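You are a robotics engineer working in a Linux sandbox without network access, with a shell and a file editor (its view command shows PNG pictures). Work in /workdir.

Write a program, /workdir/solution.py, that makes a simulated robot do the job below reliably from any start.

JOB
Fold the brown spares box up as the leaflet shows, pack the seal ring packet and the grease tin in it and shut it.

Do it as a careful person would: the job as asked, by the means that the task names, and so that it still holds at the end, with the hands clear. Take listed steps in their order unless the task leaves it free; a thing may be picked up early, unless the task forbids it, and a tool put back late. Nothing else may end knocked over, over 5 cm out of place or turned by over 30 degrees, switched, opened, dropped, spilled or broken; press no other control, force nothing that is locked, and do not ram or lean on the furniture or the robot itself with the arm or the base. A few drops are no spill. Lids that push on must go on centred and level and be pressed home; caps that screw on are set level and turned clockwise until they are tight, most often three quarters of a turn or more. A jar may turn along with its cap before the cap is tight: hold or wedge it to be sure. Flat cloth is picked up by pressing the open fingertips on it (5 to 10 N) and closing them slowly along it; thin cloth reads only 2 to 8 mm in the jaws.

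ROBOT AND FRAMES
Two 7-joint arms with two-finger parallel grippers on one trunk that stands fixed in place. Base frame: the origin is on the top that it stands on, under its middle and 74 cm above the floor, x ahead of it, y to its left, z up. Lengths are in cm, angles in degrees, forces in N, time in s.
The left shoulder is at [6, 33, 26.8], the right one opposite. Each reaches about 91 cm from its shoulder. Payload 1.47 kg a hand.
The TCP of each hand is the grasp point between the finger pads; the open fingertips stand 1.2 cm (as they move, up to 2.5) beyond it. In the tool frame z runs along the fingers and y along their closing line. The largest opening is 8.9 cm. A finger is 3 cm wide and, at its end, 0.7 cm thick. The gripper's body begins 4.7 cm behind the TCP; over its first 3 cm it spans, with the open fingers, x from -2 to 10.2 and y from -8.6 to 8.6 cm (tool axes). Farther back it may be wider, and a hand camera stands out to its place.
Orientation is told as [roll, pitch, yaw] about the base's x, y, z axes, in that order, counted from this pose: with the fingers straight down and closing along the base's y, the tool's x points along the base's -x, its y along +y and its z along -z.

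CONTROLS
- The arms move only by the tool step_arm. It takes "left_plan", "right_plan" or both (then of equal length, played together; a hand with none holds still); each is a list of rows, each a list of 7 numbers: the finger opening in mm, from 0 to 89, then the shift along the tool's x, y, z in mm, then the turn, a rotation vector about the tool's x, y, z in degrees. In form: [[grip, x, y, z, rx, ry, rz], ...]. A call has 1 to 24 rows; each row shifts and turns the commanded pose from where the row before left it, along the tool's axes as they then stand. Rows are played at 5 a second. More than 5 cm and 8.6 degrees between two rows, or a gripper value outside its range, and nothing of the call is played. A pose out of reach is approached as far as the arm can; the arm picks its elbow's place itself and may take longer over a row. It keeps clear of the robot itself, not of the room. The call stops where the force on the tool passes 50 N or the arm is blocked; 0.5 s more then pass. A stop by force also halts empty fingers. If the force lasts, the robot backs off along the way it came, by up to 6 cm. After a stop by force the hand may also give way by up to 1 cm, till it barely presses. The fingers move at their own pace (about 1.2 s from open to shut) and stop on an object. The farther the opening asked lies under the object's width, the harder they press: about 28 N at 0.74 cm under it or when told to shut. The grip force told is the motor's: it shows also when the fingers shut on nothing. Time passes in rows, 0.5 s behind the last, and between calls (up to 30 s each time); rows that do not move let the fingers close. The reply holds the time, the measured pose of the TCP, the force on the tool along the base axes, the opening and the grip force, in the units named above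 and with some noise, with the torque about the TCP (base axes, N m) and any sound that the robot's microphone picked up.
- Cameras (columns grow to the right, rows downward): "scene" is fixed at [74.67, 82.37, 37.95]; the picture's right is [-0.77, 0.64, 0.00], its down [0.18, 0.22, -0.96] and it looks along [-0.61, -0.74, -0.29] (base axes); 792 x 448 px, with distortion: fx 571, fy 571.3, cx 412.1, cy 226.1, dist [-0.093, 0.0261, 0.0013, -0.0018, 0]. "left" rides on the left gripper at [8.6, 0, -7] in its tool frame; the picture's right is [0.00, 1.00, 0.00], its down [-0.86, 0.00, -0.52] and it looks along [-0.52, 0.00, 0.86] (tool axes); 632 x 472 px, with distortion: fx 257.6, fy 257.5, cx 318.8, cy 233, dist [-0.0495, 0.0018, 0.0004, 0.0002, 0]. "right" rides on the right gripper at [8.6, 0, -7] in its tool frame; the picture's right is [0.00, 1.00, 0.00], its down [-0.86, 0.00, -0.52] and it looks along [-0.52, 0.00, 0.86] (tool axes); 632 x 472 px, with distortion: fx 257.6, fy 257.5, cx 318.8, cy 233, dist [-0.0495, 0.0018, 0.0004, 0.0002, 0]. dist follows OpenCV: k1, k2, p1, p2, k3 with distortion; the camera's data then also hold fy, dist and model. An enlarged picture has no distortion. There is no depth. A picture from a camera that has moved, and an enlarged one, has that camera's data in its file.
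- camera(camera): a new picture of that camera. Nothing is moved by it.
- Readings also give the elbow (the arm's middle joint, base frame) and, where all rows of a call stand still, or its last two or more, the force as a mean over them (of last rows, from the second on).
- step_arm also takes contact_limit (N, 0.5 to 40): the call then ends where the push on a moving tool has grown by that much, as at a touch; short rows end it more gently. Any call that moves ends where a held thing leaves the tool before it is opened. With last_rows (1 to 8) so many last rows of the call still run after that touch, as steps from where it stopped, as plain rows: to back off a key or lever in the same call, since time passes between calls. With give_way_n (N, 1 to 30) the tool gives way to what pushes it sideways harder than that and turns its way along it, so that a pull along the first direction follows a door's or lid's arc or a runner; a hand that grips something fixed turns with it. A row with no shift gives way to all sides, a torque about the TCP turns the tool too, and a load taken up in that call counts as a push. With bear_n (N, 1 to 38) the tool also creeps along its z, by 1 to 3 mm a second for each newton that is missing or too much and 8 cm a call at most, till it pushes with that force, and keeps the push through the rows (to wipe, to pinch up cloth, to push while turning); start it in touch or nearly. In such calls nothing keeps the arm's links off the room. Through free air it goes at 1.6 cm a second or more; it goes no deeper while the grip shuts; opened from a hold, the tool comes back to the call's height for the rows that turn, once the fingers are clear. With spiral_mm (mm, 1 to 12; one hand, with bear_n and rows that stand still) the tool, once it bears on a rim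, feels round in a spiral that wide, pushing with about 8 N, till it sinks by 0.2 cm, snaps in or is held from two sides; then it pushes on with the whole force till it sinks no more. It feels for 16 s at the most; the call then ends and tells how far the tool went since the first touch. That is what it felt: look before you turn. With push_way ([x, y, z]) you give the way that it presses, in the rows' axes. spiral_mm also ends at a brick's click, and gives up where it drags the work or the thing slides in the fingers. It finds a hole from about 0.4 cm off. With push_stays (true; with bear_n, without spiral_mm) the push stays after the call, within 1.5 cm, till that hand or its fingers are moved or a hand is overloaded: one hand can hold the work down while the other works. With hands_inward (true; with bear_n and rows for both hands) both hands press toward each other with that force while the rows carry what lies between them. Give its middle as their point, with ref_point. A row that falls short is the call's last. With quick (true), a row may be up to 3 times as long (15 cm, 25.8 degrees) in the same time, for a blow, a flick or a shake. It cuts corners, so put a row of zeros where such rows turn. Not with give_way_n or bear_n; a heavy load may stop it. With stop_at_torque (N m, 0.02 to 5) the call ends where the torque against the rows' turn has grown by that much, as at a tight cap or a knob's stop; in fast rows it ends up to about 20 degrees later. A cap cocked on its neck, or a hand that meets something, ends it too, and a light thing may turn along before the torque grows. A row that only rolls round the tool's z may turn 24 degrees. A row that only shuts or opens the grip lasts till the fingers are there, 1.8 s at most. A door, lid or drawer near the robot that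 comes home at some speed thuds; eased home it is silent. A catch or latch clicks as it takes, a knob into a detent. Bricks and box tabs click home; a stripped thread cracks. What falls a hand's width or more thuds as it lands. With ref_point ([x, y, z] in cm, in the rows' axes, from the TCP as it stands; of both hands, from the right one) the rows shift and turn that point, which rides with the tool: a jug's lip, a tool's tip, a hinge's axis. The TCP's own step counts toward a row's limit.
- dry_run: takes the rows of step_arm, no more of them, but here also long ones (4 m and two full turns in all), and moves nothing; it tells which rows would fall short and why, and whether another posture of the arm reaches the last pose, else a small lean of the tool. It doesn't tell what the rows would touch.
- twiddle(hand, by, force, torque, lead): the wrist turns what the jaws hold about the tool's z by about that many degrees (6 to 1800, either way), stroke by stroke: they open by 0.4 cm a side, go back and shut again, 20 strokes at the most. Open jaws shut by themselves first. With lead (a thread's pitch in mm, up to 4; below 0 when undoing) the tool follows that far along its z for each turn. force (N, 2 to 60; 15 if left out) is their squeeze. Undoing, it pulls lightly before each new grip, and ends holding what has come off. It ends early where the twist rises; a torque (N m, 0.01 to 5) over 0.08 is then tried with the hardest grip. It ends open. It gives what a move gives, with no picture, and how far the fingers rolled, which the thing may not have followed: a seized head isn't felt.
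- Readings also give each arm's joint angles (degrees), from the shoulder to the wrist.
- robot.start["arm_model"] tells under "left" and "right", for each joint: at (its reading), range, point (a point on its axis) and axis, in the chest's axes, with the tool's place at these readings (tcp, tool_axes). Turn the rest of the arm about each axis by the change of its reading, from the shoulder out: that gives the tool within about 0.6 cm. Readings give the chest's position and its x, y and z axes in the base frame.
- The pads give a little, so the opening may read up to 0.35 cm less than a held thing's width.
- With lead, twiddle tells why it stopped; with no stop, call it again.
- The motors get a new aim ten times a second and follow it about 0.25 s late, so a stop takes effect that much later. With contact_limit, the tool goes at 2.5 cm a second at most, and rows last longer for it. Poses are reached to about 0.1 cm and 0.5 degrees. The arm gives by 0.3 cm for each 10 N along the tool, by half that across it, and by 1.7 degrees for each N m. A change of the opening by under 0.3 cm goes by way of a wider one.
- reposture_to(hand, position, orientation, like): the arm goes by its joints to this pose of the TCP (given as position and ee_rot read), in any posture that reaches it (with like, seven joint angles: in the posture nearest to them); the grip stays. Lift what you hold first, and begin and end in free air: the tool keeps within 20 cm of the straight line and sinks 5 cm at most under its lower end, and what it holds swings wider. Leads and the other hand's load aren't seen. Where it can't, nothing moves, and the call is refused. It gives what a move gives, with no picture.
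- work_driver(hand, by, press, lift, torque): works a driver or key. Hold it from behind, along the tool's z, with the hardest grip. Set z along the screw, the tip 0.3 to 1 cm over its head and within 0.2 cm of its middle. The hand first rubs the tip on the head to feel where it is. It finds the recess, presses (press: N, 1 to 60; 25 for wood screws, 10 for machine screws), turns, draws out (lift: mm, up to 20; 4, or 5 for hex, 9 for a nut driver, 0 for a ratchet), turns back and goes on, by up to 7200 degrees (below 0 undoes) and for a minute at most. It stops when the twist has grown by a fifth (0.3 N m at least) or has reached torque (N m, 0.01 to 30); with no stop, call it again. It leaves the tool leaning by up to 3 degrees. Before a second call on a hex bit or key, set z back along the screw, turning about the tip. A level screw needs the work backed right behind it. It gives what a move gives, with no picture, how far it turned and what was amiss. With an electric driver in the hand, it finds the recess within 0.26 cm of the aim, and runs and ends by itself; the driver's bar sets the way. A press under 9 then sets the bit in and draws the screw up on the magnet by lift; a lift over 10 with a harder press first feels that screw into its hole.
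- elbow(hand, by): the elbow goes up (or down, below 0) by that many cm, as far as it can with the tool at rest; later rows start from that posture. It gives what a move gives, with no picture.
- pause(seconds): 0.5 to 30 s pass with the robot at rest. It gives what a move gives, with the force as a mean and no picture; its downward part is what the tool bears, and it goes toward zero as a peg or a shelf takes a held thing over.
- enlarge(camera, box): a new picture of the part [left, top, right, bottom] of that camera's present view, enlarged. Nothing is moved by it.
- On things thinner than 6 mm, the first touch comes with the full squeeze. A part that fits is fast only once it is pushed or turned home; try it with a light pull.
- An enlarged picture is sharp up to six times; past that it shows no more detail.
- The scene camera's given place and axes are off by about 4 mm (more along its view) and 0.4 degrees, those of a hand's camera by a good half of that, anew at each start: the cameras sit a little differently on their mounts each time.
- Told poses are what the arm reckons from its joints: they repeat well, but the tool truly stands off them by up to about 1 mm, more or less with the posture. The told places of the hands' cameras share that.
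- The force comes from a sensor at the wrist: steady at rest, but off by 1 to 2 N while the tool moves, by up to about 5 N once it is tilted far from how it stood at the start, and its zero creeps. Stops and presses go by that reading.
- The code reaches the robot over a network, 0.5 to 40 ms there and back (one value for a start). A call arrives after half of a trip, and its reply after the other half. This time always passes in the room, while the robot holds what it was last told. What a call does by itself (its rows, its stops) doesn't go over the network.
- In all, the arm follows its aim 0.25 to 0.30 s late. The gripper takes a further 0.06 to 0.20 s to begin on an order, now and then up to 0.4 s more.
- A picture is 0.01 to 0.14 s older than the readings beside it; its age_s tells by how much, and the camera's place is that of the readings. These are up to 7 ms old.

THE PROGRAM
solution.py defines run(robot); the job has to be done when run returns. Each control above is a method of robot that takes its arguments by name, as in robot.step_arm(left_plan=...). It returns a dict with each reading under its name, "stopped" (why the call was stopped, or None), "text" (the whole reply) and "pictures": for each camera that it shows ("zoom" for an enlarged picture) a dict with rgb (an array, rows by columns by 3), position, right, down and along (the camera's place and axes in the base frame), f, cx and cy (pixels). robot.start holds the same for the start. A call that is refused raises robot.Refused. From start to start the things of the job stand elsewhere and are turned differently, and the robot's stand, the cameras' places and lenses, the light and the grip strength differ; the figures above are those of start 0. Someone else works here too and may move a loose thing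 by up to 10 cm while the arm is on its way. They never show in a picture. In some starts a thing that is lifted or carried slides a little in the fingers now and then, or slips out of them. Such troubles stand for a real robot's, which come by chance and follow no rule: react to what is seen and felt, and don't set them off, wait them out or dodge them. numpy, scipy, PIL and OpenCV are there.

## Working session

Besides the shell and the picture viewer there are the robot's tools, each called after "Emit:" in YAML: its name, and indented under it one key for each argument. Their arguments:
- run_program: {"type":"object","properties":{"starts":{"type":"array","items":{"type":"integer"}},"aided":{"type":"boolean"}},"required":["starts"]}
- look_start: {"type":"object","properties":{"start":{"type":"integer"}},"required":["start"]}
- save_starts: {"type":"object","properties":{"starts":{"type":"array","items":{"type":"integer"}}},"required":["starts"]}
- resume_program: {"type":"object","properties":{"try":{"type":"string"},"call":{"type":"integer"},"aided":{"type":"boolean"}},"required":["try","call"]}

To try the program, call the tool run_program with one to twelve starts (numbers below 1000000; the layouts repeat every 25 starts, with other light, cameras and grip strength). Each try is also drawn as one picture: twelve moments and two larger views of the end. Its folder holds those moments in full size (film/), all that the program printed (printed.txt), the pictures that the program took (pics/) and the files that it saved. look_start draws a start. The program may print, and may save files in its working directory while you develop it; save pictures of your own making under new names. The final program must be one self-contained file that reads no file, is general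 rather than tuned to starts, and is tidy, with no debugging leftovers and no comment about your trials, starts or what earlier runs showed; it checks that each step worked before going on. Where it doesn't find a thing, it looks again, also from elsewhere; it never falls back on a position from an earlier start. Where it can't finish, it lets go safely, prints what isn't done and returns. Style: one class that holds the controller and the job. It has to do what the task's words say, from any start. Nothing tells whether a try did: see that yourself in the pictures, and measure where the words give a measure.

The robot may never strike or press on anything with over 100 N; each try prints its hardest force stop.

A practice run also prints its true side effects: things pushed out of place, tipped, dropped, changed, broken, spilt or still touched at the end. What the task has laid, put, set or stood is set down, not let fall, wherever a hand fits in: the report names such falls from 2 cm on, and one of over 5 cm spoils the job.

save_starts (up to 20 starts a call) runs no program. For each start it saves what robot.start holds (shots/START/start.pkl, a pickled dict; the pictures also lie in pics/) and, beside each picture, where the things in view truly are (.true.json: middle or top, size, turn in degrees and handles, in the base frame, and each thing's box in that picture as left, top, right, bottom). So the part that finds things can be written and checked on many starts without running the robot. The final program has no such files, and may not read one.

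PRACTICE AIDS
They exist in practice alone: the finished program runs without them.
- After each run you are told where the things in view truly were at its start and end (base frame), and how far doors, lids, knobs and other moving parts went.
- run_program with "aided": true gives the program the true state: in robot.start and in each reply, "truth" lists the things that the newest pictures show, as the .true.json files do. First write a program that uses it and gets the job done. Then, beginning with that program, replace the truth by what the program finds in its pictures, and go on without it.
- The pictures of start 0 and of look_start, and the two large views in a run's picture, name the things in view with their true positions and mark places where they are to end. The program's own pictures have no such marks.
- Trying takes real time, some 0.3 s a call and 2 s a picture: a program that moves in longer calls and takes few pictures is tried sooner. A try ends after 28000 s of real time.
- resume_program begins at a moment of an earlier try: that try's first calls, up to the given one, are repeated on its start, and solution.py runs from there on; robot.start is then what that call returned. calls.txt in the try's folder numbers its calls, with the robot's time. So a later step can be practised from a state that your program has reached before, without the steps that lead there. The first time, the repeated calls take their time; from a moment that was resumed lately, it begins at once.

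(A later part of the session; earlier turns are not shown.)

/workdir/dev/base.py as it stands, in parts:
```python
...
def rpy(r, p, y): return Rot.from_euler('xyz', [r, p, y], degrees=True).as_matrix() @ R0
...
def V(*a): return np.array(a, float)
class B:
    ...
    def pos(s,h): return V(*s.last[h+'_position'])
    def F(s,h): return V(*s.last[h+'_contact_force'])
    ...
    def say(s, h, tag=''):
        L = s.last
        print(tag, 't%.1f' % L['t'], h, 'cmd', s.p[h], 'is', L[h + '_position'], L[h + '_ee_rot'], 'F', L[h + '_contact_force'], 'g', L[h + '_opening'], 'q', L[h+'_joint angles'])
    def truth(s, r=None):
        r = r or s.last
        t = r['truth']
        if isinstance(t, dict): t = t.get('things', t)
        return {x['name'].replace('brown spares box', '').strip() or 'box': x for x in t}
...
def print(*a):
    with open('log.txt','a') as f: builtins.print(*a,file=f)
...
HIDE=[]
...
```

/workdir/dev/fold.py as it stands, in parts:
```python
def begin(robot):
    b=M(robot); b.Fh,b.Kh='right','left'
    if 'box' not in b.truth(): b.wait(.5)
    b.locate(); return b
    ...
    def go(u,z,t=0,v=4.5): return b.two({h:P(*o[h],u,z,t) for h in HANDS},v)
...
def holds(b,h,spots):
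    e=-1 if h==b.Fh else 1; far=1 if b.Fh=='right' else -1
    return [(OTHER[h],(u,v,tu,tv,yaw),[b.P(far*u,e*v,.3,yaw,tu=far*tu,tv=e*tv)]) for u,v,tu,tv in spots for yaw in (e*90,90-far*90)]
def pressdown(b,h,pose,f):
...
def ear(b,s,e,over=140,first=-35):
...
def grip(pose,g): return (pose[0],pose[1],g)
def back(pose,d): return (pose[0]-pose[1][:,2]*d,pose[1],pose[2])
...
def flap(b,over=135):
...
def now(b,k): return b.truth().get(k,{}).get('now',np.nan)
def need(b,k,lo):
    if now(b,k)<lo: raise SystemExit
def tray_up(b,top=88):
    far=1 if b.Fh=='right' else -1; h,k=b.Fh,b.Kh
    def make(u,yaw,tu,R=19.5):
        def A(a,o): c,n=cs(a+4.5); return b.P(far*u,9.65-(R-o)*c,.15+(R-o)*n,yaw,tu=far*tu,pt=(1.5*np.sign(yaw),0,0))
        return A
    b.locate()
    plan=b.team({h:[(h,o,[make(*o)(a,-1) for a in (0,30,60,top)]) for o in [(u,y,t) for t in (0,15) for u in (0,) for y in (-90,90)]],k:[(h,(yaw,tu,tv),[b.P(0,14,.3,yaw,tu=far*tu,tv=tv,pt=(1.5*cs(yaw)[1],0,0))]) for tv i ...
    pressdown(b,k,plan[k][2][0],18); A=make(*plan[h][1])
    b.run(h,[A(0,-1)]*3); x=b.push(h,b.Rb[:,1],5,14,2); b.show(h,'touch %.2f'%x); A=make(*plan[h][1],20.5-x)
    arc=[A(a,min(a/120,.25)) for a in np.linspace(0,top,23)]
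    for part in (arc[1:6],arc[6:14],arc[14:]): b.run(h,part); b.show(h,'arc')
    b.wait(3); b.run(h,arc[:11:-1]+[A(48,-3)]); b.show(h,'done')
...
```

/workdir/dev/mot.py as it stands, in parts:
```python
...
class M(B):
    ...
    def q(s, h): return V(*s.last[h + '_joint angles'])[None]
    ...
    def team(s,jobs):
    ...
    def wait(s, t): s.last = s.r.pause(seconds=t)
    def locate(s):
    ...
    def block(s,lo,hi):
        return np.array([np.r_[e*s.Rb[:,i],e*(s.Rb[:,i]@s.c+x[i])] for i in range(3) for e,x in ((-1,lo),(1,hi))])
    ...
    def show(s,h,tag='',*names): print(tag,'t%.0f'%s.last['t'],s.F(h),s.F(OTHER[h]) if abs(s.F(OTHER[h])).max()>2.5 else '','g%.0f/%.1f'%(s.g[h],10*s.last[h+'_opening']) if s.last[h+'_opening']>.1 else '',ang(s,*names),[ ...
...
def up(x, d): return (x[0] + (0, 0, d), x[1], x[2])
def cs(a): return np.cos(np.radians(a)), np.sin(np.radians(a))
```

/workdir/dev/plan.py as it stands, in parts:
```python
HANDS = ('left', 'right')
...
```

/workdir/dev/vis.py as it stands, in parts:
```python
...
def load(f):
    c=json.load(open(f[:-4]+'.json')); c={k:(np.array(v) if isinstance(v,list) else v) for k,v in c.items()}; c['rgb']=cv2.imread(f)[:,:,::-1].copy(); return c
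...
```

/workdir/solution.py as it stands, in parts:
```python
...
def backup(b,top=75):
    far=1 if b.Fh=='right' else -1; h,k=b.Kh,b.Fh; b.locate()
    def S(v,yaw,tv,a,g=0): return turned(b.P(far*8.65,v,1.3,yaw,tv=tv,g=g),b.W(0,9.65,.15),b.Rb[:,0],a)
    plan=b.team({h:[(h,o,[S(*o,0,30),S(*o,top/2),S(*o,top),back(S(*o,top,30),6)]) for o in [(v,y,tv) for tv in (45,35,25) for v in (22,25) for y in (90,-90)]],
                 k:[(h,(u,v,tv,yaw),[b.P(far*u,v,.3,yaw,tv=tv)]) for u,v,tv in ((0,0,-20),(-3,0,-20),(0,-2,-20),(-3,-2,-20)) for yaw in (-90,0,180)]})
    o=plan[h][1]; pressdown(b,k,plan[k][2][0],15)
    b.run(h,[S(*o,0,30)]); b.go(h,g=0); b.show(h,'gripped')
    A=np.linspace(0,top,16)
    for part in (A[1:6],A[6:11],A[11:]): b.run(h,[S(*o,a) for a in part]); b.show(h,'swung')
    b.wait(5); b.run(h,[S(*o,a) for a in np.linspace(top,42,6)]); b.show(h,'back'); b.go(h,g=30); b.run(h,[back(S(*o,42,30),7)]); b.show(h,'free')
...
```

```bash
cd /workdir && tail -1 runs/044_start10/calls.txt && cat > dev/e8.py <<'E'
def close(b):
    far=1 if b.Fh=='right' else -1; h,k=b.Kh,b.Fh; R=23.8; a0=now(b,'back wall')
    def make(u,yaw,tu):
        def P(v,z): return b.P(far*u,9.65+v,z,yaw,tu=far*tu,pt=(-1.5*np.sign(yaw),0,0))
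        return [P(R*cs(a0)[0]+2,R*cs(a0)[1]-2.8)]+[P(R*cs(a)[0]+.15,R*cs(a)[1]-2.8) for a in np.linspace(a0,90,15)],[P(15.5*cs(a)[0]+.15*cs(a)[1],5.5+15.5*cs(a)[1]-.15*cs(a)[0]) for a in np.linspace(95,180,18)]
    b.locate()
    def key(o): m=make(*o); return [m[0][0],m[0][-1],m[1][11]]
    plan=b.team({h:[(h,o,key(o)) for o in [(u,y,t) for t in (0,) for u in (0,-4,4) for y in (90,-90)]],k:[(h,('f',yaw,tu),[b.P(far*5,-9.3,2.6,yaw,tu=far*tu,g=40)]) for tu in (45,55) for yaw in (0,180)]+[(h,('s',yaw,tv),[b.P(far*9.2,-6,2.6,yaw,tv=tv,g=30)]) for tv in (-45,-60) for yaw in (90,-90)]})
    pose=plan[k][2][0]; b.run(k,[pose]); b.go(k,g=0); b.show(k,'pinched')
    arc,over=make(*plan[h][1]); b.run(h,arc[:1])
    for part in (arc[1:6],arc[6:11],arc[11:],over[:4],over[4:8],over[8:10],over[10:12]): b.run(h,part,v=1.5); b.show(h,'arc')
    b.go(k,g=30); b.run(k,[back(grip(pose,30),8)]); b.show(h,'alone')
    for x in over[12:]: b.run(h,[x],v=.8); b.show(h,'close')
    for z in (.2,.45): b.run(h,[up(x,-z)]); b.show(h,'press')
    b.run(h,[up(x,8)],v=1); b.show(h,'free'); b.wait(20); b.show(h,'later')
def run(robot):
    b=begin(robot); HIDE.extend('LFE RFE LS RS WT IW'.split())
    b.tall=[b.block((-9.5,22,0),(9.5,32,15)),b.block((-9.5,11,0),(9.5,22,10))]
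    close(b)
E
bash dev/mk dev/fold.py dev/e8.py
```

```text
265 525.3 s step_arm
```

Emit:
resume_program:
  try: "044_start10"
  call: 265
  aided: true

```text
start 10: the program ran to its end; ended at 586 s after 27 calls; force stops 2, the hardest at 50 N; side effects: spares lid is still touched; picture: runs/045_start10/film.png
truly, at the start (base frame, cm): brown spares box middle [23.7, 7.5, 0.2], turned 1.0 degrees; seal ring packet middle [24.5, -26.1, 0.9], turned 120.0 degrees; brown spares box inside top [23.7, 7.7, 0.3], turned 1.0 degrees; grease tin middle [11.6, -23.1, 0.9], turned -118.0 degrees; brown spares box right side middle [35.6, 7.7, 0.2], turned to 0.0 degrees (shut 90.0, open 0.0); brown spares box right front ear middle [35.7, -4.6, 0.2], turned to -0.0 degrees (shut 90.0, open 0.0); brown spares box right back ear middle [35.4, 19.9, 0.2], turned to 0.0 degrees (shut 90.0, open 0.0); brown spares box front wall middle [23.9, -4.8, 0.2], turned to -0.0 degrees (shut 90.0, open 0.0); brown spares box back wall middle [23.6, 19.9, 0.2], turned to -0.0 degrees (shut 90.0, open 0.0); brown spares box wall top middle [23.9, -7.8, 0.2], turned to -0.0 degrees (shut 90.0, open 0.0); brown spares box inner wall middle [24.0, -10.7, 0.2], turned to -0.0 degrees (shut 90.0, open 0.0); brown spares box right lid wing middle [34.2, 32.1, 0.2], turned to 0.0 degrees (shut 90.0, open 0.0); brown spares box lid middle [23.5, 31.7, 0.2], turned to 0.0 degrees (shut 90.0, open 0.0); brown spares box left side middle [11.9, 7.4, 0.2], turned to 0.0 degrees (shut 90.0, open 0.0); brown spares box left front ear middle [12.1, -4.9, 0.2], turned to -0.0 degrees (shut 90.0, open 0.0); brown spares box left back ear middle [11.8, 19.6, 0.2], turned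 to 0.0 degrees (shut 90.0, open 0.0)
truly, at the end (base frame, cm): brown spares box middle [25.9, -8.8, 0.2], turned 7.0 degrees; seal ring packet middle [24.5, -26.1, 0.9], turned 120.0 degrees; brown spares box inside top [25.9, -8.6, 0.3], turned 7.0 degrees; grease tin middle [11.6, -23.1, 0.9], turned -118.0 degrees; brown spares box lid flap middle [26.8, -15.4, 12.1], turned to 97.9 degrees (shut 90.0, open 0.0); brown spares box lid middle [25.7, -6.7, 9.8], turned to 66.7 degrees (shut 90.0, open 0.0); brown spares box right lid wing middle [34.5, -6.9, 8.1], turned to 90.2 degrees (shut 90.0, open 0.0); brown spares box right side middle [35.0, -7.6, 2.8], turned to 89.4 degrees (shut 90.0, open 0.0); brown spares box left lid wing middle [17.3, -9.1, 8.1], turned to 91.6 degrees (shut 90.0, open 0.0); brown spares box wall top middle [27.1, -18.0, 5.5], turned to 81.4 degrees (shut 90.0, open 0.0); brown spares box inner wall middle [27.1, -17.6, 2.9], turned to 97.8 degrees (shut 90.0, open 0.0); brown spares box front wall middle [27.2, -18.4, 2.8], turned to 89.5 degrees (shut 90.0, open 0.0); brown spares box left side middle [16.8, -9.9, 2.8], turned to 89.5 degrees (shut 90.0, open 0.0); brown spares box back wall middle [24.7, 1.1, 2.8], turned to 84.7 degrees (shut 90.0, open 0.0); brown spares box right back ear middle [31.0, 1.1, 2.8], turned to 92.8 degrees (shut 90.0, open 0.0)
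truly, parts that move: brown spares box right side turns from 90 (shut) to 0 (open) degrees: 0 at the start, 0 to 89.8 on the way, 89.4 at the end; brown spares box right front ear turns from 90 (shut) to 0 (open) degrees: -0 at the start, -0 to -0 on the way, -0 at the end; brown spares box right back ear turns from 90 (shut) to 0 (open) degrees: 0 at the start, 0 to 171.4 on the way, 92.8 at the end; brown spares box front wall turns from 90 (shut) to 0 (open) degrees: -0 at the start, -0 to 89.6 on the way, 89.5 at the end; brown spares box back wall turns from 90 (shut) to 0 (open) degrees: -0 at the start, -0 to 90.7 on the way, 84.7 at the end; brown spares box wall top turns from 90 (shut) to 0 (open) degrees: -0 at the start, -0 to 81.6 on the way, 81.4 at the end; brown spares box inner wall turns from 90 (shut) to 0 (open) degrees: -0 at the start, -0 to 97.8 on the way, 97.8 at the end; brown spares box right lid wing turns from 90 (shut) to 0 (open) degrees: 0 at the start, 0 to 90.4 on the way, 90.2 at the end
```

```bash
cd /workdir && bash dev/l
```

```text
team 3.0 [('left', (0, 90, 0)), ('left', ('f', 180, 55))] 2s
STOP stopped in row 2 (right hand): the force on the tool passed its limit at 50
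pinched t541 [0.1 3.2 0.5]  g0/9.6 BW=25 FW=90 LLW=92 L=-2 LF=98 RBE=98 RLW=90 [24.7, -7.8, 0.2] 4.0 t0 
arc t544 [-0.1  0.6  0. ] [0.3 2.9 0.6]  BW=42 FW=90 LLW=92 L=1 LF=98 RBE=98 RLW=90 [24.7, -7.8, 0.2] 4.0 t0 
arc t547 [ 0.   1.  -0.1] [0.4 3.1 0.4]  BW=62 FW=90 LLW=92 L=6 LF=98 RBE=98 RLW=90 [24.7, -7.8, 0.2] 4.0 t0 
arc t549 [0.  0.7 0. ] [0.3 2.7 0.4]  BW=84 FW=90 LLW=92 L=8 LF=98 RBE=98 RLW=90 [24.7, -7.8, 0.2] 4.0 t0 
arc t551 [-0.1  1.2  0.4]   BW=91 FW=90 LLW=92 L=19 LF=98 RBE=98 RLW=90 [24.7, -7.8, 0.2] 4.0 t0 
arc t552 [-0.4  0.8  0.3] [0.7 2.7 0.8]  BW=91 FW=90 LLW=92 L=39 LF=98 RBE=98 RLW=90 [24.7, -7.8, 0.2] 4.0 t0 
arc t553 [0.4 1.1 0.4] [0.3 2.9 0.7]  BW=91 FW=90 LLW=92 L=49 LF=98 RBE=98 RLW=90 [24.7, -7.8, 0.2] 4.0 t0 
arc t554 [-0.5  0.5  0.8] [0.6 3.  0.8]  BW=91 FW=90 LLW=92 L=59 LF=98 RBE=98 RLW=90 [24.7, -7.8, 0.2] 4.0 t0 
alone t556 [-0.3  0.4  0.8] [0.2 3.7 0.7]  BW=91 FW=90 LLW=92 L=57 LF=98 RBE=98 RLW=90 [25.9, -8.5, 0.2] 7.0 t0 
close t557 [-0.1  0.1  0.6] [0.2 3.6 0.7]  BW=91 FW=90 LLW=92 L=62 LF=98 RBE=98 RLW=90 [25.9, -8.6, 0.2] 7.0 t0 
close t558 [-0.3  0.8  0.4] [0.  3.7 0.7]  BW=91 FW=90 LLW=92 L=68 LF=98 RBE=98 RLW=90 [25.9, -8.7, 0.2] 7.0 t0 
close t559 [0.5 0.4 0.7] [0.1 3.7 0.7]  BW=91 FW=90 LLW=92 L=73 LF=98 RBE=98 RLW=90 [25.9, -8.8, 0.2] 7.0 t0 
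close t560 [0.  0.3 0.8] [0.2 3.7 0.7]  BW=91 FW=90 LLW=92 L=78 LF=98 RBE=98 RLW=90 [26.0, -8.8, 0.2] 7.0 t0 
close t561 [0.  0.  0.9] [0.2 3.6 0.7]  BW=91 FW=90 LLW=92 L=83 LF=98 RBE=98 RLW=90 [26.0, -8.8, 0.2] 7.0 t0 
close t562 [ 0.2 -0.2  1.6] [0.4 3.8 0.8]  BW=91 FW=90 LLW=92 L=89 LF=98 RBE=98 RLW=90 [25.9, -8.8, 0.2] 7.0 t0 
press t563 [ 0.2 -0.2  2.1] [0.2 3.7 0.7]  BW=91 FW=90 LLW=92 L=89 LF=98 RBE=98 RLW=90 [25.9, -8.8, 0.2] 7.0 t0 
press t564 [-0.2  0.3  2.5] [0.3 3.7 0.8]  BW=91 FW=90 LLW=92 L=90 LF=98 RBE=98 RLW=90 [25.9, -8.8, 0.2] 7.0 t0 
free t566 [0.1 0.  0.3] [0.1 3.7 0.7]  BW=85 FW=90 LLW=92 L=67 LF=98 RBE=93 RLW=90 [25.9, -8.7, 0.2] 7.0 t0 
later t586 [0.  0.4 0.2] [0.3 3.8 0.6]  BW=85 FW=90 LLW=92 L=67 LF=98 RBE=93 RLW=90 [25.9, -8.8, 0.2] 7.0 t0 
```

```bash
cd /workdir && tail -1 runs/045_start10/calls.txt; ls runs/045_start10/film
```

```text
292 586.5 s pause
00_435s.png
01_459s.png
02_459s.png
03_484s.png
04_484s.png
05_511s.png
06_511s.png
07_538s.png
08_538s.png
09_586s.png
10_586s.png
11_586s.png
```

View /workdir/runs/045_start10/film.png

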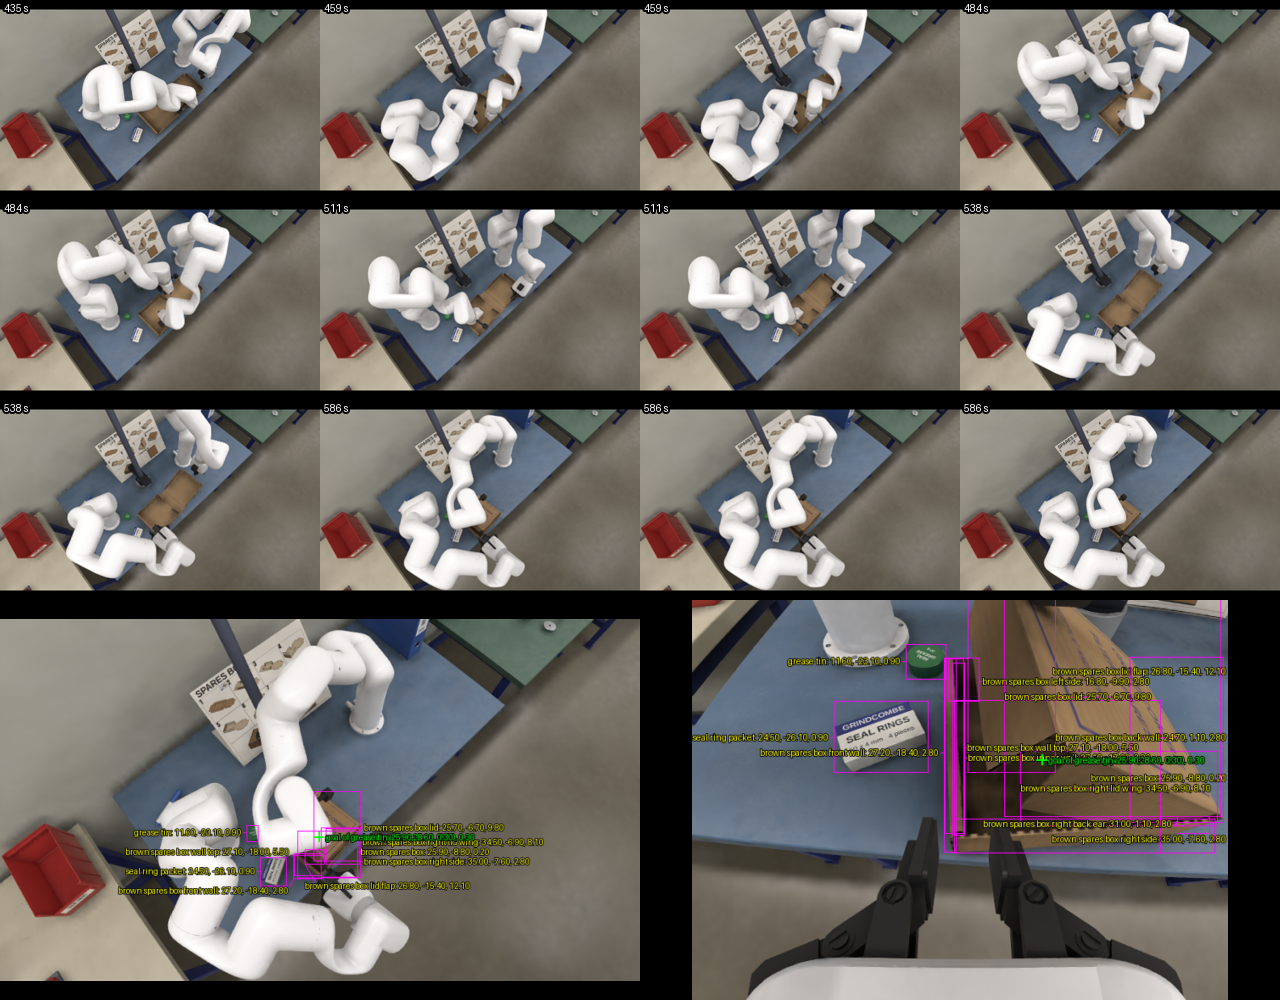

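```bash
cd /workdir && cat > dev/e9.py <<'E'
def run(robot):
    b=begin(robot); HIDE.extend('LFE RFE LS RS'.split()); h='left'; b.say(h)
    over=[b.P(0,9.65+15.5*cs(a)[0]+.15*cs(a)[1],5.5+15.5*cs(a)[1]-.15*cs(a)[0],90,pt=(-1.5,0,0)) for a in np.linspace(150,180,7)]
    b.run(h,over); x=over[-1]
    for z in (0,.3,.6,.9,1.2,1.5,1.8):
        b.run(h,[up(x,-z)]); b.show(h,'press'); print(b.pos(h)-b.p[h],now(b,'lid'),now(b,'back wall'),b.truth()['lid'])
        if b.F(h)[2]>14: break
    b.wait(10); b.show(h,'held')
    b.run(h,[up(x,10)],v=1); b.show(h,'free'); b.wait(20); b.show(h,'later')
E
bash dev/mk dev/fold.py dev/e9.py
```

```text
(no output)
```

Emit:
resume_program:
  try: "045_start10"
  call: 292
  aided: true

```text
start 10: the program ran to its end; ended at 627 s after 10 calls; force stops 1, the hardest at 50 N; side effects: spares lid is still touched; picture: runs/046_start10/film.png
truly, at the start (base frame, cm): brown spares box middle [23.7, 7.5, 0.2], turned 1.0 degrees; seal ring packet middle [24.5, -26.1, 0.9], turned 120.0 degrees; brown spares box inside top [23.7, 7.7, 0.3], turned 1.0 degrees; grease tin middle [11.6, -23.1, 0.9], turned -118.0 degrees; brown spares box right side middle [35.6, 7.7, 0.2], turned to 0.0 degrees (shut 90.0, open 0.0); brown spares box right front ear middle [35.7, -4.6, 0.2], turned to -0.0 degrees (shut 90.0, open 0.0); brown spares box right back ear middle [35.4, 19.9, 0.2], turned to 0.0 degrees (shut 90.0, open 0.0); brown spares box front wall middle [23.9, -4.8, 0.2], turned to -0.0 degrees (shut 90.0, open 0.0); brown spares box back wall middle [23.6, 19.9, 0.2], turned to -0.0 degrees (shut 90.0, open 0.0); brown spares box wall top middle [23.9, -7.8, 0.2], turned to -0.0 degrees (shut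 90.0, open 0.0); brown spares box inner wall middle [24.0, -10.7, 0.2], turned to -0.0 degrees (shut 90.0, open 0.0); brown spares box right lid wing middle [34.2, 32.1, 0.2], turned to 0.0 degrees (shut 90.0, open 0.0); brown spares box lid middle [23.5, 31.7, 0.2], turned to 0.0 degrees (shut 90.0, open 0.0); brown spares box left side middle [11.9, 7.4, 0.2], turned to 0.0 degrees (shut 90.0, open 0.0); brown spares box left front ear middle [12.1, -4.9, 0.2], turned to -0.0 degrees (shut 90.0, open 0.0); brown spares box left back ear middle [11.8, 19.6, 0.2], turned to 0.0 degrees (shut 90.0, open 0.0)
truly, at the end (base frame, cm): brown spares box middle [25.9, -8.6, 0.2], turned 7.0 degrees; seal ring packet middle [24.5, -26.1, 0.9], turned 120.0 degrees; brown spares box inside top [25.9, -8.5, 0.3], turned 7.0 degrees; grease tin middle [11.6, -23.1, 0.9], turned -118.0 degrees; brown spares box lid flap middle [26.7, -14.5, 13.5], turned to 98.0 degrees (shut 90.0, open 0.0); brown spares box right front ear middle [33.3, -17.1, 2.8], turned to 89.6 degrees (shut 90.0, open 0.0); brown spares box lid middle [25.6, -6.0, 10.5], turned to 63.1 degrees (shut 90.0, open 0.0); brown spares box right lid wing middle [34.4, -6.4, 8.9], turned to 90.2 degrees (shut 90.0, open 0.0); brown spares box right side middle [35.0, -7.5, 2.8], turned to 89.6 degrees (shut 90.0, open 0.0); brown spares box wall top middle [27.1, -17.9, 5.5], turned to 81.4 degrees (shut 90.0, open 0.0); brown spares box inner wall middle [27.1, -17.5, 2.9], turned to 97.8 degrees (shut 90.0, open 0.0); brown spares box front wall middle [27.1, -18.2, 2.8], turned to 89.5 degrees (shut 90.0, open 0.0); brown spares box left lid wing middle [17.2, -8.5, 8.9], turned to 91.6 degrees (shut 90.0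, open 0.0); brown spares box left side middle [16.8, -9.8, 2.8], turned to 89.6 degrees (shut 90.0, open 0.0); brown spares box right back ear middle [30.9, 1.4, 2.8], turned to 89.7 degrees (shut 90.0, open 0.0); brown spares box back wall middle [24.7, 1.3, 2.8], turned to 83.3 degrees (shut 90.0, open 0.0)
truly, parts that move: brown spares box right side turns from 90 (shut) to 0 (open) degrees: 0 at the start, 0 to 89.8 on the way, 89.6 at the end; brown spares box right front ear turns from 90 (shut) to 0 (open) degrees: -0 at the start, -0 to 89.9 on the way, 89.6 at the end; brown spares box right back ear turns from 90 (shut) to 0 (open) degrees: 0 at the start, 0 to 98.1 on the way, 89.7 at the end; brown spares box front wall turns from 90 (shut) to 0 (open) degrees: -0 at the start, -0 to 89.6 on the way, 89.5 at the end; brown spares box back wall turns from 90 (shut) to 0 (open) degrees: -0 at the start, -0 to 90.7 on the way, 83.3 at the end; brown spares box wall top turns from 90 (shut) to 0 (open) degrees: -0 at the start, -0 to 81.6 on the way, 81.4 at the end; brown spares box inner wall turns from 90 (shut) to 0 (open) degrees: -0 at the start, -0 to 98.9 on the way, 97.8 at the end; brown spares box right lid wing turns from 90 (shut) to 0 (open) degrees: 0 at the start, 0 to 90.3 on the way, 90.2 at the end
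```

```bash
cd /workdir && bash dev/l | cut -c1-330
```

```text
 t586.5 left cmd [ 24.98 -12.14  16.17] is [24.98, -12.14, 16.17] [0.0, -0.1, -86.2] F [0.0, 0.4, 0.2] g 0.0 q [104.0, 59.1, -76.1, 80.5, -122.9, -83.1, -56.9]
press t589 [0.2 0.3 0.4] [0.2 3.6 0.6]  BW=88 FW=90 IW=98 LBE=92 LLW=92 L=92 RBE=92 RLW=90 WT=81 [25.9, -8.7, 0.2] 7.0 t0 
[0.02 0.02 0.01] 91.5 88.4 {'name': 'brown spares box lid', 'centre': [25.9, -8.1, 5.5], 'moves': 'turns', 'axis': [0.99, 0.13, 0.0], 'pivot': [24.7, 1.0, 5.5], 'now': 91.5, 'shut_open': [90.0, 0.0]}
press t590 [-0.1 -0.1  0.9] [0.3 3.7 0.7]  BW=89 FW=90 IW=98 LBE=92 LLW=92 L=92 RBE=92 RLW=90 WT=81 [25.9, -8.7, 0.2] 7.0 t0 
[ 0.02 -0.    0.01] 92.5 88.6 {'name': 'brown spares box lid', 'centre': [25.9, -8.1, 5.3], 'moves': 'turns', 'axis': [0.99, 0.13, 0.0], 'pivot': [24.7, 1.0, 5.5], 'now': 92.5, 'shut_open': [90.0, 0.0]}
press t591 [-0.3  0.2  2.7] [0.3 3.7 0.7]  BW=89 FW=90 IW=98 LBE=93 LLW=92 L=93 RBE=93 RLW=90 WT=81 [25.9, -8.7, 0.2] 7.0 t0 
[ 0.03 -0.02  0.09] 93.0 89.2 {'name': 'brown spares box lid', 'centre': [25.9, -8.1, 5.1], 'moves': 'turns', 'axis': [0.99, 0.13, 0.0], 'pivot': [24.7, 1.0, 5.5], 'now': 93.0, 'shut_open': [90.0, 0.0]}
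press t592 [-1.1  0.   8.2] [0.3 3.7 0.8]  BW=89 FW=90 IW=98 LBE=94 LLW=92 L=93 RBE=93 RLW=90 WT=81 [25.9, -8.7, 0.2] 7.0 t0 
[ 0.03 -0.04  0.36] 92.8 89.4 {'name': 'brown spares box lid', 'centre': [25.9, -8.1, 5.1], 'moves': 'turns', 'axis': [0.99, 0.13, 0.0], 'pivot': [24.7, 1.0, 5.5], 'now': 92.8, 'shut_open': [90.0, 0.0]}
press t592 [-1.1 -0.2 12. ] [0.2 3.6 0.8]  BW=90 FW=90 IW=98 LBE=94 LLW=92 L=92 RBE=94 RLW=90 WT=81 [25.9, -8.7, 0.2] 7.0 t0 
[ 0.03 -0.1   0.61] 92.2 90.1 {'name': 'brown spares box lid', 'centre': [25.9, -8.2, 5.1], 'moves': 'turns', 'axis': [0.99, 0.13, 0.0], 'pivot': [24.7, 0.9, 5.5], 'now': 92.2, 'shut_open': [90.0, 0.0]}
press t593 [-1.7 -1.2 17. ] [0.3 3.9 0.7]  BW=90 FW=90 IW=98 LBE=94 LLW=92 L=92 RBE=94 RLW=90 WT=81 [25.9, -8.7, 0.2] 7.0 t0 
[ 0.03 -0.1   0.9 ] 92.2 90.1 {'name': 'brown spares box lid', 'centre': [25.9, -8.2, 5.1], 'moves': 'turns', 'axis': [0.99, 0.13, 0.0], 'pivot': [24.7, 0.9, 5.4], 'now': 92.2, 'shut_open': [90.0, 0.0]}
held t604 [-1.4 -1.3 16.8] [0.3 3.6 0.7]  BW=90 FW=90 IW=98 LBE=94 LLW=92 L=92 RBE=94 RLW=90 WT=81 [25.9, -8.7, 0.2] 7.0 t0 
free t606 [0.2 0.2 0. ] [0.3 3.5 0.9]  BW=83 FW=90 IW=98 LBE=90 LLW=92 L=63 RBE=90 RLW=90 WT=81 [25.9, -8.6, 0.2] 7.0 t0 
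later t627 [-0.1  0.3  0. ] [0.6 3.5 1.1]  BW=83 FW=90 IW=98 LBE=90 LLW=92 L=63 RBE=90 RLW=90 WT=81 [25.9, -8.6, 0.2] 7.0 t0 
```

```bash
cd /workdir && grep -E " 40[0-9]\.| 41[0-2]\." runs/041_start10/calls.txt; python3 - <<'E'
s=open('dev/fold.py').read()
s=s.replace("[b.P(far*u,e*v,.3,yaw,tu=far*tu,tv=e*tv)])","[low(b.P(far*u,e*v,.3,yaw,tu=far*tu,tv=e*tv))])")
s+="def low(p): return up(p,1.5*abs(p[1][2,0])+.65*abs(p[1][2,1]))\n"
e=open('dev/e7.py').read(); s+=e[:e.index('def run')].replace("[b.P(far*u,v,.3,yaw,tv=tv)]","[low(b.P(far*u,v,.3,yaw,tv=tv))]")
s=s[:s.index('def tray_up')]+s[s.index('def low('):]
s+='''def close(b):
    far=1 if b.Fh=='right' else -1; h,k=b.Kh,b.Fh; R=23.8; a0=now(b,'back wall')
    def make(u,yaw):
        def P(v,z): return b.P(far*u,9.65+v,z,yaw,pt=(-1.5*np.sign(yaw),0,0))
        def L(a,r): return P(-r*cs(a)[0]+.15*cs(a)[1],5.5+r*cs(a)[1]+.15*cs(a)[0])
        return [P(R*cs(a0)[0]+2,R*cs(a0)[1]-2.8)]+[P(R*cs(a)[0]+.15,R*cs(a)[1]-2.8) for a in np.linspace(a0,90,15)],L
    def G(yaw,v,z,tv=0): return b.P(0,v,z,yaw,tv=tv,pt=(1.5*np.sign(yaw),0,0))
    b.locate()
    def key(o): m,L=make(*o); return [m[0],m[-1],L(50,15),L(20,6)]
    plan=b.team({h:[(h,o,key(o)) for o in [(u,y) for u in (0,-4,4) for y in (90,-90)]],k:[(h,y,[G(y,-11,4.3,-30),G(y,-13,6),G(y,-8,6)]) for y in (-90,90)]})
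    y=plan[k][1]; b.run(k,[G(y,-11,4.3,-30),G(y,-9.9,4.3,-30)]); b.show(k,'stop')
    arc,L=make(*plan[h][1]); b.run(h,arc[:1]); over=[L(a,np.interp(a,[22,50],[6,15.5])) for a in np.linspace(85,22,16)]
    for part in (arc[1:8],arc[8:],over[:3],over[3:6],over[6:10],over[10:]): b.run(h,part,v=1.5); b.show(h,'arc')
    b.run(k,[G(y,-13,6,-20),G(y,-13,6)]); b.run(k,[G(y,-8.4,6)],v=.6); b.show(h,'guide')
    for a in (16,12,7): b.run(h,[L(a,6)],v=.15); b.show(h,'close')
    b.run(k,[G(y,-10,6),G(y,-10,10),G(y,-5,10)],v=1); b.show(h,'unguided')
    b.run(h,[L(1,6)],v=.15); b.show(h,'close')
    for z in (6,5.6,5.3,5):
        b.run(k,[G(y,-5,z)],v=.5); b.show(k,'press')
    b.wait(3); b.run(h,[up(L(1,6),8)],v=1); b.show(h,'free'); b.run(k,[G(y,-5,18)],v=1); b.show(h,'free'); b.wait(25); b.show(h,'later')
'''
open('dev/fold.py','w').write(s)
E
cat > dev/e7.py <<'E'
def run(robot):
    b=begin(robot); HIDE.extend('LFE RFE LS RS WT IW FW'.split())
    try:
        flap(b,135); need(b,'lid flap',60)
        for s in (1,-1): ear(b,s,1,162,50)
        backup(b); need(b,'back wall',20); b.tall=[b.block((-9.5,22,0),(9.5,32,15)),b.block((-9.5,11,0),(9.5,22,10))]
        close(b)
    except SystemExit: pass
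E
bash dev/mk dev/fold.py dev/e7.py
```

```text
192 403.1 s pause
193 405.4 s step_arm
194 406.4 s step_arm
195 407.2 s step_arm
196 408.7 s step_arm
197 410.3 s reposture_to
```

Emit:
resume_program:
  try: "041_start10"
  call: 193
  aided: true

```text
start 10: the program ran to its end; ended at 596 s after 92 calls; force stops 0; side effects: none; picture: runs/047_start10/film.png
truly, at the start (base frame, cm): brown spares box middle [23.7, 7.5, 0.2], turned 1.0 degrees; seal ring packet middle [24.5, -26.1, 0.9], turned 120.0 degrees; brown spares box inside top [23.7, 7.7, 0.3], turned 1.0 degrees; grease tin middle [11.6, -23.1, 0.9], turned -118.0 degrees; brown spares box right side middle [35.6, 7.7, 0.2], turned to 0.0 degrees (shut 90.0, open 0.0); brown spares box right front ear middle [35.7, -4.6, 0.2], turned to -0.0 degrees (shut 90.0, open 0.0); brown spares box right back ear middle [35.4, 19.9, 0.2], turned to 0.0 degrees (shut 90.0, open 0.0); brown spares box front wall middle [23.9, -4.8, 0.2], turned to -0.0 degrees (shut 90.0, open 0.0); brown spares box back wall middle [23.6, 19.9, 0.2], turned to -0.0 degrees (shut 90.0, open 0.0); brown spares box wall top middle [23.9, -7.8, 0.2], turned to -0.0 degrees (shut 90.0, open 0.0); brown spares box inner wall middle [24.0, -10.7, 0.2], turned to -0.0 degrees (shut 90.0, open 0.0); brown spares box right lid wing middle [34.2, 32.1, 0.2], turned to 0.0 degrees (shut 90.0, open 0.0); brown spares box lid middle [23.5, 31.7, 0.2], turned to 0.0 degrees (shut 90.0, open 0.0); brown spares box left side middle [11.9, 7.4, 0.2], turned to 0.0 degrees (shut 90.0, open 0.0); brown spares box left front ear middle [12.1, -4.9, 0.2], turned to -0.0 degrees (shut 90.0, open 0.0); brown spares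 box left back ear middle [11.8, 19.6, 0.2], turned to 0.0 degrees (shut 90.0, open 0.0)
truly, at the end (base frame, cm): brown spares box middle [24.5, -7.6, 0.2], turned -3.0 degrees; seal ring packet middle [24.5, -26.1, 0.9], turned 120.0 degrees; brown spares box inside top [24.5, -7.4, 0.3], turned -3.0 degrees; grease tin middle [11.6, -23.1, 0.9], turned -118.0 degrees; brown spares box wall top middle [24.0, -16.9, 5.5], turned to 81.6 degrees (shut 90.0, open 0.0); brown spares box lid middle [24.5, -6.9, 5.5], turned to 91.9 degrees (shut 90.0, open 0.0); brown spares box lid flap middle [24.0, -16.1, 3.2], turned to 87.9 degrees (shut 90.0, open 0.0); brown spares box inner wall middle [24.0, -16.5, 2.9], turned to 97.6 degrees (shut 90.0, open 0.0); brown spares box front wall middle [24.0, -17.2, 2.8], turned to 89.5 degrees (shut 90.0, open 0.0); brown spares box right back ear middle [31.2, 1.2, 2.8], turned to 93.7 degrees (shut 90.0, open 0.0); brown spares box back wall middle [25.0, 2.2, 2.8], turned to 88.1 degrees (shut 90.0, open 0.0); brown spares box right lid wing middle [33.2, -7.7, 3.4], turned to 89.8 degrees (shut 90.0, open 0.0); brown spares box right front ear middle [30.2, -17.2, 2.8], turned to 89.6 degrees (shut 90.0, open 0.0); brown spares box left front ear middle [17.8, -16.6, 2.8], turned to 89.6 degrees (shut 90.0, open 0.0); brown spares box right side middle [33.6, -8.1, 2.8], turned to 89.6 degrees (shut 90.0, open 0.0); brown spares box left back ear middle [18.7, 1.9, 2.8], turned to 93.8 degrees (shut 90.0, open 0.0)
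truly, parts that move: brown spares box right side turns from 90 (shut) to 0 (open) degrees: 0 at the start, 0 to 89.6 on the way, 89.6 at the end; brown spares box right front ear turns from 90 (shut) to 0 (open) degrees: -0 at the start, -0 to 89.6 on the way, 89.6 at the end; brown spares box right back ear turns from 90 (shut) to 0 (open) degrees: 0 at the start, 0 to 165.7 on the way, 93.7 at the end; brown spares box front wall turns from 90 (shut) to 0 (open) degrees: -0 at the start, -0 to 89.5 on the way, 89.5 at the end; brown spares box back wall turns from 90 (shut) to 0 (open) degrees: -0 at the start, -0.1 to 90.6 on the way, 88.1 at the end; brown spares box wall top turns from 90 (shut) to 0 (open) degrees: -0 at the start, -0 to 81.6 on the way, 81.6 at the end; brown spares box inner wall turns from 90 (shut) to 0 (open) degrees: -0 at the start, -0 to 97.6 on the way, 97.6 at the end; brown spares box right lid wing turns from 90 (shut) to 0 (open) degrees: 0 at the start, 0 to 157.5 on the way, 89.8 at the end
```

```bash
cd /workdir && bash dev/l | cut -c1-200
```

```text
team 2.0 [('left', (3, 90, 0)), ('left', (20.5, -90, -15))] 2s
pinched t418 [-0.2 -0.4 -0.4]  g0/2.8 LBE=78 LLW=92 RBE=78 RLW=90 [24.2, -7.4, 0.2] 1.0 t0 
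lifted t420 [-0.3 -0.2 -0.6]  g0/2.8 LBE=78 LLW=92 RBE=78 RLW=84 [24.2, -7.4, 1.2] 1.0 t6 
touch t422 [-0.5  6.6  0. ] [ 0.3 -6.6  0. ]  LBE=78 LLW=92 L=-1 LF=2 RBE=78 RLW=84 [24.5, -7.9, 1.1] 2.0 t6 
arc t424 [-1.5  7.4  0.4] [-0.4 -8.2  1.9]  LBE=78 LLW=92 LF=35 RBE=78 RLW=90 [24.7, -7.9, 0.2] 2.0 t0 
arc t426 [-0.2  2.9 -0.2] [ 0.2 -3.5  1.2]  LBE=78 LLW=92 LF=87 RBE=78 RLW=90 [24.4, -7.6, 0.2] 2.0 t0 
arc t428 [0.  3.4 0.8] [ 0.3 -3.7  1.2]  LBE=78 LLW=92 LF=133 RBE=78 RLW=90 [24.4, -7.7, 0.2] 2.0 t0 
done t437 [ 0.   0.2 -0.1]   LBE=78 LLW=92 LF=77 RBE=78 RLW=90 [24.2, -7.4, 0.2] 1.0 t0 
team 1.8 [('left', 90), ('left', (0, 5, 0, 10, -90))] 2s
ear t456 [ 0.2  0.9 -0.1] [-1.4 -1.3 11.3]  LBE=78 RBE=108 RLW=90 [24.2, -7.4, 0.2] 1.0 t0 
ear t458 [-0.4  0.7 -0.3] [-1.2 -1.3 11.2]  LBE=78 RBE=166 RLW=90 [24.2, -7.4, 0.2] 1.0 t0 
done t464 [0.3 0.3 0.2] [-0.9 -1.3 10.9]  LBE=78 RBE=96 RLW=90 [24.2, -7.4, 0.2] 1.0 t0 
team 2.6 [('left', 90), ('left', (2, 5, 15, 10, -90))] 2s
ear t482 [ 0.1  0.6 -0.2] [-0.6  0.9 10.9]  LBE=108 LLW=92 RBE=95 [24.2, -7.4, 0.2] 1.0 t0 
ear t484 [0.5 0.5 0.2] [-0.3  0.9 10.8]  LBE=165 LLW=92 RBE=95 [24.2, -7.4, 0.2] 1.0 t0 
done t490 [ 0.  -0.1 -0.3] [-0.3  0.7 11. ]  LBE=95 LLW=92 RBE=95 [24.2, -7.4, 0.2] 1.0 t0 
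team 1.4 [('left', (22, -90, 45)), ('left', (-3, 0, -20, -90))] 2s
gripped t506 [0.6 0.5 3.8] [-0.4  0.2 12.3] g0/2.8 LBE=95 LF=77 RBE=95 RLW=90 [24.2, -7.4, 0.2] 1.0 t0 
swung t508 [ 0.6  4.1 -2. ] [-0.9 -0.4 12.7] g0/3.2 BW=20 LBE=95 L=5 LF=77 RLW=90 [24.2, -7.4, 0.2] 1.0 t0 
swung t509 [-0.5  2.9 -0.8] [-0.8 -1.1 12.9] g0/2.8 BW=46 LBE=95 L=5 RBE=95 RLW=90 [24.2, -7.5, 0.2] 1.0 t0 
swung t511 [-0.8  3.2  3.5] [-1.1 -0.6 12.9] g0/2.8 BW=71 LBE=95 L=5 RBE=95 RLW=90 [24.1, -7.5, 0.2] 1.0 t0 
back t518 [2.5 0.4 1.1] [-0.9 -1.6 14.2] g0/2.8 BW=39 LBE=95 L=3 RBE=95 RLW=90 [24.1, -7.6, 0.2] 1.0 t0 
free t520 [-0.1  0.1 -0.1] [-1.  -1.5 14. ] g30/30.0 BW=24 LBE=95 L=-1 RBE=95 RLW=90 [24.1, -7.6, 0.2] 1.0 t0 
team -2.1 [('left', (4, 90)), ('left', -90)] 1s
stop t530 [-0.4  0.  -0.2]   LLW=92 L=-1 LF=77 RBE=95 RLW=90 [24.1, -7.6, 0.2] 1.0 t0 
arc t534 [-0.2  0.8 -0.1]   BW=50 LLW=92 L=3 LF=77 RLW=90 [24.1, -7.6, 0.2] 0.0 t0 
arc t538 [ 0.1  0.6 -0.1]   LLW=92 L=8 LF=77 RBE=95 RLW=90 [24.3, -7.6, 0.2] -1.0 t0 
arc t539 [0.1 0.7 0.3]   LLW=92 L=12 LF=77 RBE=95 RLW=90 [24.3, -7.6, 0.2] -1.0 t0 
arc t540 [-0.2  0.9  0.3]   LLW=92 L=24 LF=77 RBE=95 RLW=90 [24.4, -7.6, 0.2] -2.0 t0 
arc t542 [0.1 0.6 0.7]   LLW=92 L=41 LF=77 RBE=95 RLW=90 [24.5, -7.6, 0.2] -3.0 t0 
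arc t544 [ 0.  -0.2  1.7]   BW=91 LBE=95 L=66 LF=77 RBE=95 RLW=90 [24.5, -7.6, 0.2] -3.0 t0 
guide t548 [-0.5  1.4  2.8]   BW=91 LBE=95 L=65 LF=101 RBE=95 RLW=90 [24.5, -7.6, 0.2] -3.0 t0 
close t550 [-0.5  1.   3.2]   BW=91 LBE=95 L=72 LF=104 RBE=95 RLW=90 [24.5, -7.6, 0.2] -3.0 t0 
close t551 [-0.9  2.4  6.5] [ 0.  -2.7 -1.2]  BW=91 LBE=95 L=74 LF=104 RBE=95 RLW=90 [24.5, -7.6, 0.2] -3.0 t0 
close t552 [-2.4  4.9 11.1] [-0.1 -4.7  0. ]  BW=91 LBE=95 L=77 LF=103 RBE=95 RLW=90 [24.5, -7.6, 0.2] -3.0 t0 
unguided t556 [0.4 0.2 1.5]   BW=90 LBE=95 L=82 LF=96 RBE=95 RLW=90 [24.5, -7.6, 0.2] -3.0 t0 
close t557 [-0.1  0.   3.5]   BW=90 LBE=95 L=88 LF=92 RBE=95 RLW=90 [24.5, -7.6, 0.2] -3.0 t0 
press t560 [0.2 0.3 0.1]   BW=90 LBE=95 L=89 LF=91 RBE=95 RLW=90 [24.5, -7.6, 0.2] -3.0 t0 
press t560 [0.  0.  0.8]   BW=90 LBE=95 L=90 LF=90 RBE=95 RLW=90 [24.5, -7.6, 0.2] -3.0 t0 
press t561 [ 0.4 -0.1  1.5]   BW=90 LBE=94 L=91 LF=89 RBE=95 RLW=90 [24.5, -7.6, 0.2] -3.0 t0 
press t562 [ 0.4 -0.4  3.4]   BW=90 LBE=95 L=92 LF=88 RBE=95 RLW=90 [24.5, -7.6, 0.2] -3.0 t0 
free t568 [0.  0.2 0. ] [0.2 0.  3.1]  LLW=92 L=92 LF=88 RBE=95 RLW=90 [24.5, -7.6, 0.2] -3.0 t0 
 SHORT ['(row 10: the arm would meet the other arm; short by 1.0 cm and 0.0 degrees)']
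free t570 [0.  0.2 0. ]   BW=88 LBE=94 L=92 LF=88 RBE=94 RLW=90 [24.5, -7.6, 0.2] -3.0 t0 
later t596 [-0.3  0.1  0.1]   BW=88 LBE=94 L=92 LF=88 RBE=94 RLW=90 [24.5, -7.6, 0.2] -3.0 t0 
```

```bash
cd /workdir
python3 - <<'E'
import json,glob
for s in range(25):
    T={}
    for f in glob.glob(f'shots/{s}/pics/*.true.json'):
        t=json.load(open(f)); t=t.get('things',t) if isinstance(t,dict) else t
        for x in t: T[x['name']]=x
    if s==0: print(sorted(T)); print(T['grease tin']); print(T['seal ring packet'])
    g=lambda k:(T[k]['centre'][:2],T[k].get('yaw')) if k in T else None
    print(s,g('brown spares box'),g('seal ring packet'),g('grease tin'),[(k,T[k].get('centre'),T[k].get('yaw')) for k in T if 'spares box' not in k and 'packet' not in k and 'tin' not in k])
E
```

```text
['brown spares box', 'brown spares box back wall', 'brown spares box front wall', 'brown spares box inner wall', 'brown spares box inside', 'brown spares box left side', 'brown spares box right back ear', 'brown spares box right front ear', 'brown spares box right lid wing', 'brown spares box right side', 'brown spares box wall top', 'grease tin', 'seal ring packet']
{'name': 'grease tin', 'centre': [13.3, -19.0, 0.9], 'size': [5.1, 5.1, 1.8], 'yaw': -20.0, 'tilt': 0, 'foot_top_z': [0.0, 1.8]}
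{'name': 'seal ring packet', 'centre': [23.2, -24.3, 0.9], 'size': [8.5, 5.2, 1.8], 'yaw': -33.0, 'tilt': 0, 'foot_top_z': [0.0, 1.8]}
0 ([18.3, 13.9], 12.0) ([23.2, -24.3], -33.0) ([13.3, -19.0], -20.0) []
1 ([18.6, 12.5], -19.0) ([23.1, -23.0], -156.0) ([8.8, -22.2], -108.0) []
2 ([18.3, 0.0], -6.0) ([27.5, -30.2], -175.0) ([17.6, -32.4], 154.0) []
3 ([17.4, 13.3], -10.0) ([20.2, -15.1], -133.0) ([8.2, -23.6], 26.0) []
4 ([19.2, 9.2], -2.0) ([29.8, -21.8], -98.0) ([4.2, -14.0], 108.0) []
5 ([15.9, -1.7], -175.0) ([17.2, 27.0], 19.0) ([28.0, 26.2], -17.0) [('marker pen', [45.0, 34.0, 0.9], -70.0), ('parts bin', [49.0, 71.0, 6.3], -90.0), ('leaflet', [42.9, -25.5, 13.3], -99.0)]
6 ([23.1, 5.9], 38.0) ([24.7, -33.9], -33.0) ([16.7, -20.0], -178.0) []
7 ([13.4, 16.4], 2.0) ([13.9, -13.6], 168.0) ([14.7, -22.1], -174.0) []
8 ([17.2, 16.4], 7.0) ([10.9, -20.2], -171.0) ([3.7, -10.4], 94.0) []
9 ([21.0, -11.8], -174.0) ([3.9, 12.1], 53.0) ([15.0, 18.3], -152.0) [('leaflet', [47.5, -8.3, 13.3], -89.0), ('marker pen', [45.0, 34.0, 0.9], -70.0)]
10 ([23.7, 7.5], 1.0) ([24.5, -26.1], 120.0) ([11.6, -23.1], -118.0) []
11 ([17.1, -8.4], -177.0) ([4.1, 18.0], -76.0) ([16.7, 26.1], -47.0) [('marker pen', [45.0, 34.0, 0.9], -70.0), ('leaflet', [43.8, -10.6, 13.3], -93.0), ('parts bin', [49.0, 71.0, 6.3], -90.0)]
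12 ([17.0, 12.5], 12.0) ([23.8, -17.8], -8.0) None []
13 ([16.5, -7.0], 173.0) ([2.6, 21.1], 29.0) None [('leaflet', [43.6, -19.4, 13.3], -95.0), ('parts bin', [49.0, 71.0, 6.3], -90.0), ('marker pen', [45.0, 34.0, 0.9], -70.0)]
14 ([19.7, 12.4], -8.0) ([22.8, -27.3], -96.0) ([15.0, -13.9], -146.0) []
15 ([11.2, -15.7], 2.0) ([18.9, -43.7], 54.0) ([7.6, -53.0], 102.0) [('marker pen', [-25.0, -64.0, 0.9], 110.0)]
16 ([20.1, -8.2], 175.0) ([7.4, 17.1], 114.0) ([33.3, 19.6], 16.0) [('leaflet', [50.0, -9.5, 13.3], -89.0), ('marker pen', [45.0, 34.0, 0.9], -70.0)]
17 ([17.0, -9.6], 180.0) ([-0.3, 16.5], -168.0) ([17.2, 25.3], -58.0) [('leaflet', [44.1, -23.5, 13.3], -94.0), ('marker pen', [45.0, 34.0, 0.9], -70.0)]
18 ([15.2, -12.4], -177.0) ([2.4, 15.1], -104.0) ([14.4, 15.6], -158.0) [('leaflet', [44.1, -8.8, 13.3], -102.0), ('marker pen', [45.0, 34.0, 0.9], -70.0)]
19 ([19.4, 16.8], -4.0) ([16.1, -20.3], 100.0) ([2.4, -11.1], 144.0) []
20 ([19.4, -10.0], -2.0) ([18.4, -51.5], 145.0) ([25.7, -36.9], 155.0) [('marker pen', [-15.0, -54.0, 0.9], 110.0), ('parts bin', [-19.0, -91.0, 6.3], 90.0)]
21 ([17.1, 14.6], 19.0) ([25.9, -12.7], 70.0) ([16.2, -13.8], 51.0) []
22 ([19.3, 12.2], -4.0) ([29.7, -17.1], -14.0) ([9.2, -14.9], 76.0) []
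23 ([24.1, 10.0], 1.0) ([11.0, -23.3], -178.0) ([8.5, -10.2], 38.0) []
24 ([7.6, 16.8], -180.0) ([-0.6, 46.9], -115.0) ([22.7, 45.8], -28.0) [('leaflet', [36.7, 5.4, 13.3], -90.0)]
```

```bash
cd /workdir && cat > dev/e8.py <<'E'
def run(robot):
    b=M(robot); out=[]
    for yaw,x in ((0,26),(180,24)):
        b.team({h:[(0,0,[(V(x,20*m,36),rpy(0,15,yaw),89)])] for h,m in zip(HANDS,(1,-1))})
        for h in HANDS:
            r=robot.camera(camera=h); out.append({k:v for k,v in r.items()}); out[-1]['q']={k:b.q(k) for k in HANDS}
    pickle.dump(out,open('views.pkl','wb'))
E
bash dev/mk dev/e8.py
```

```text
(no output)
```

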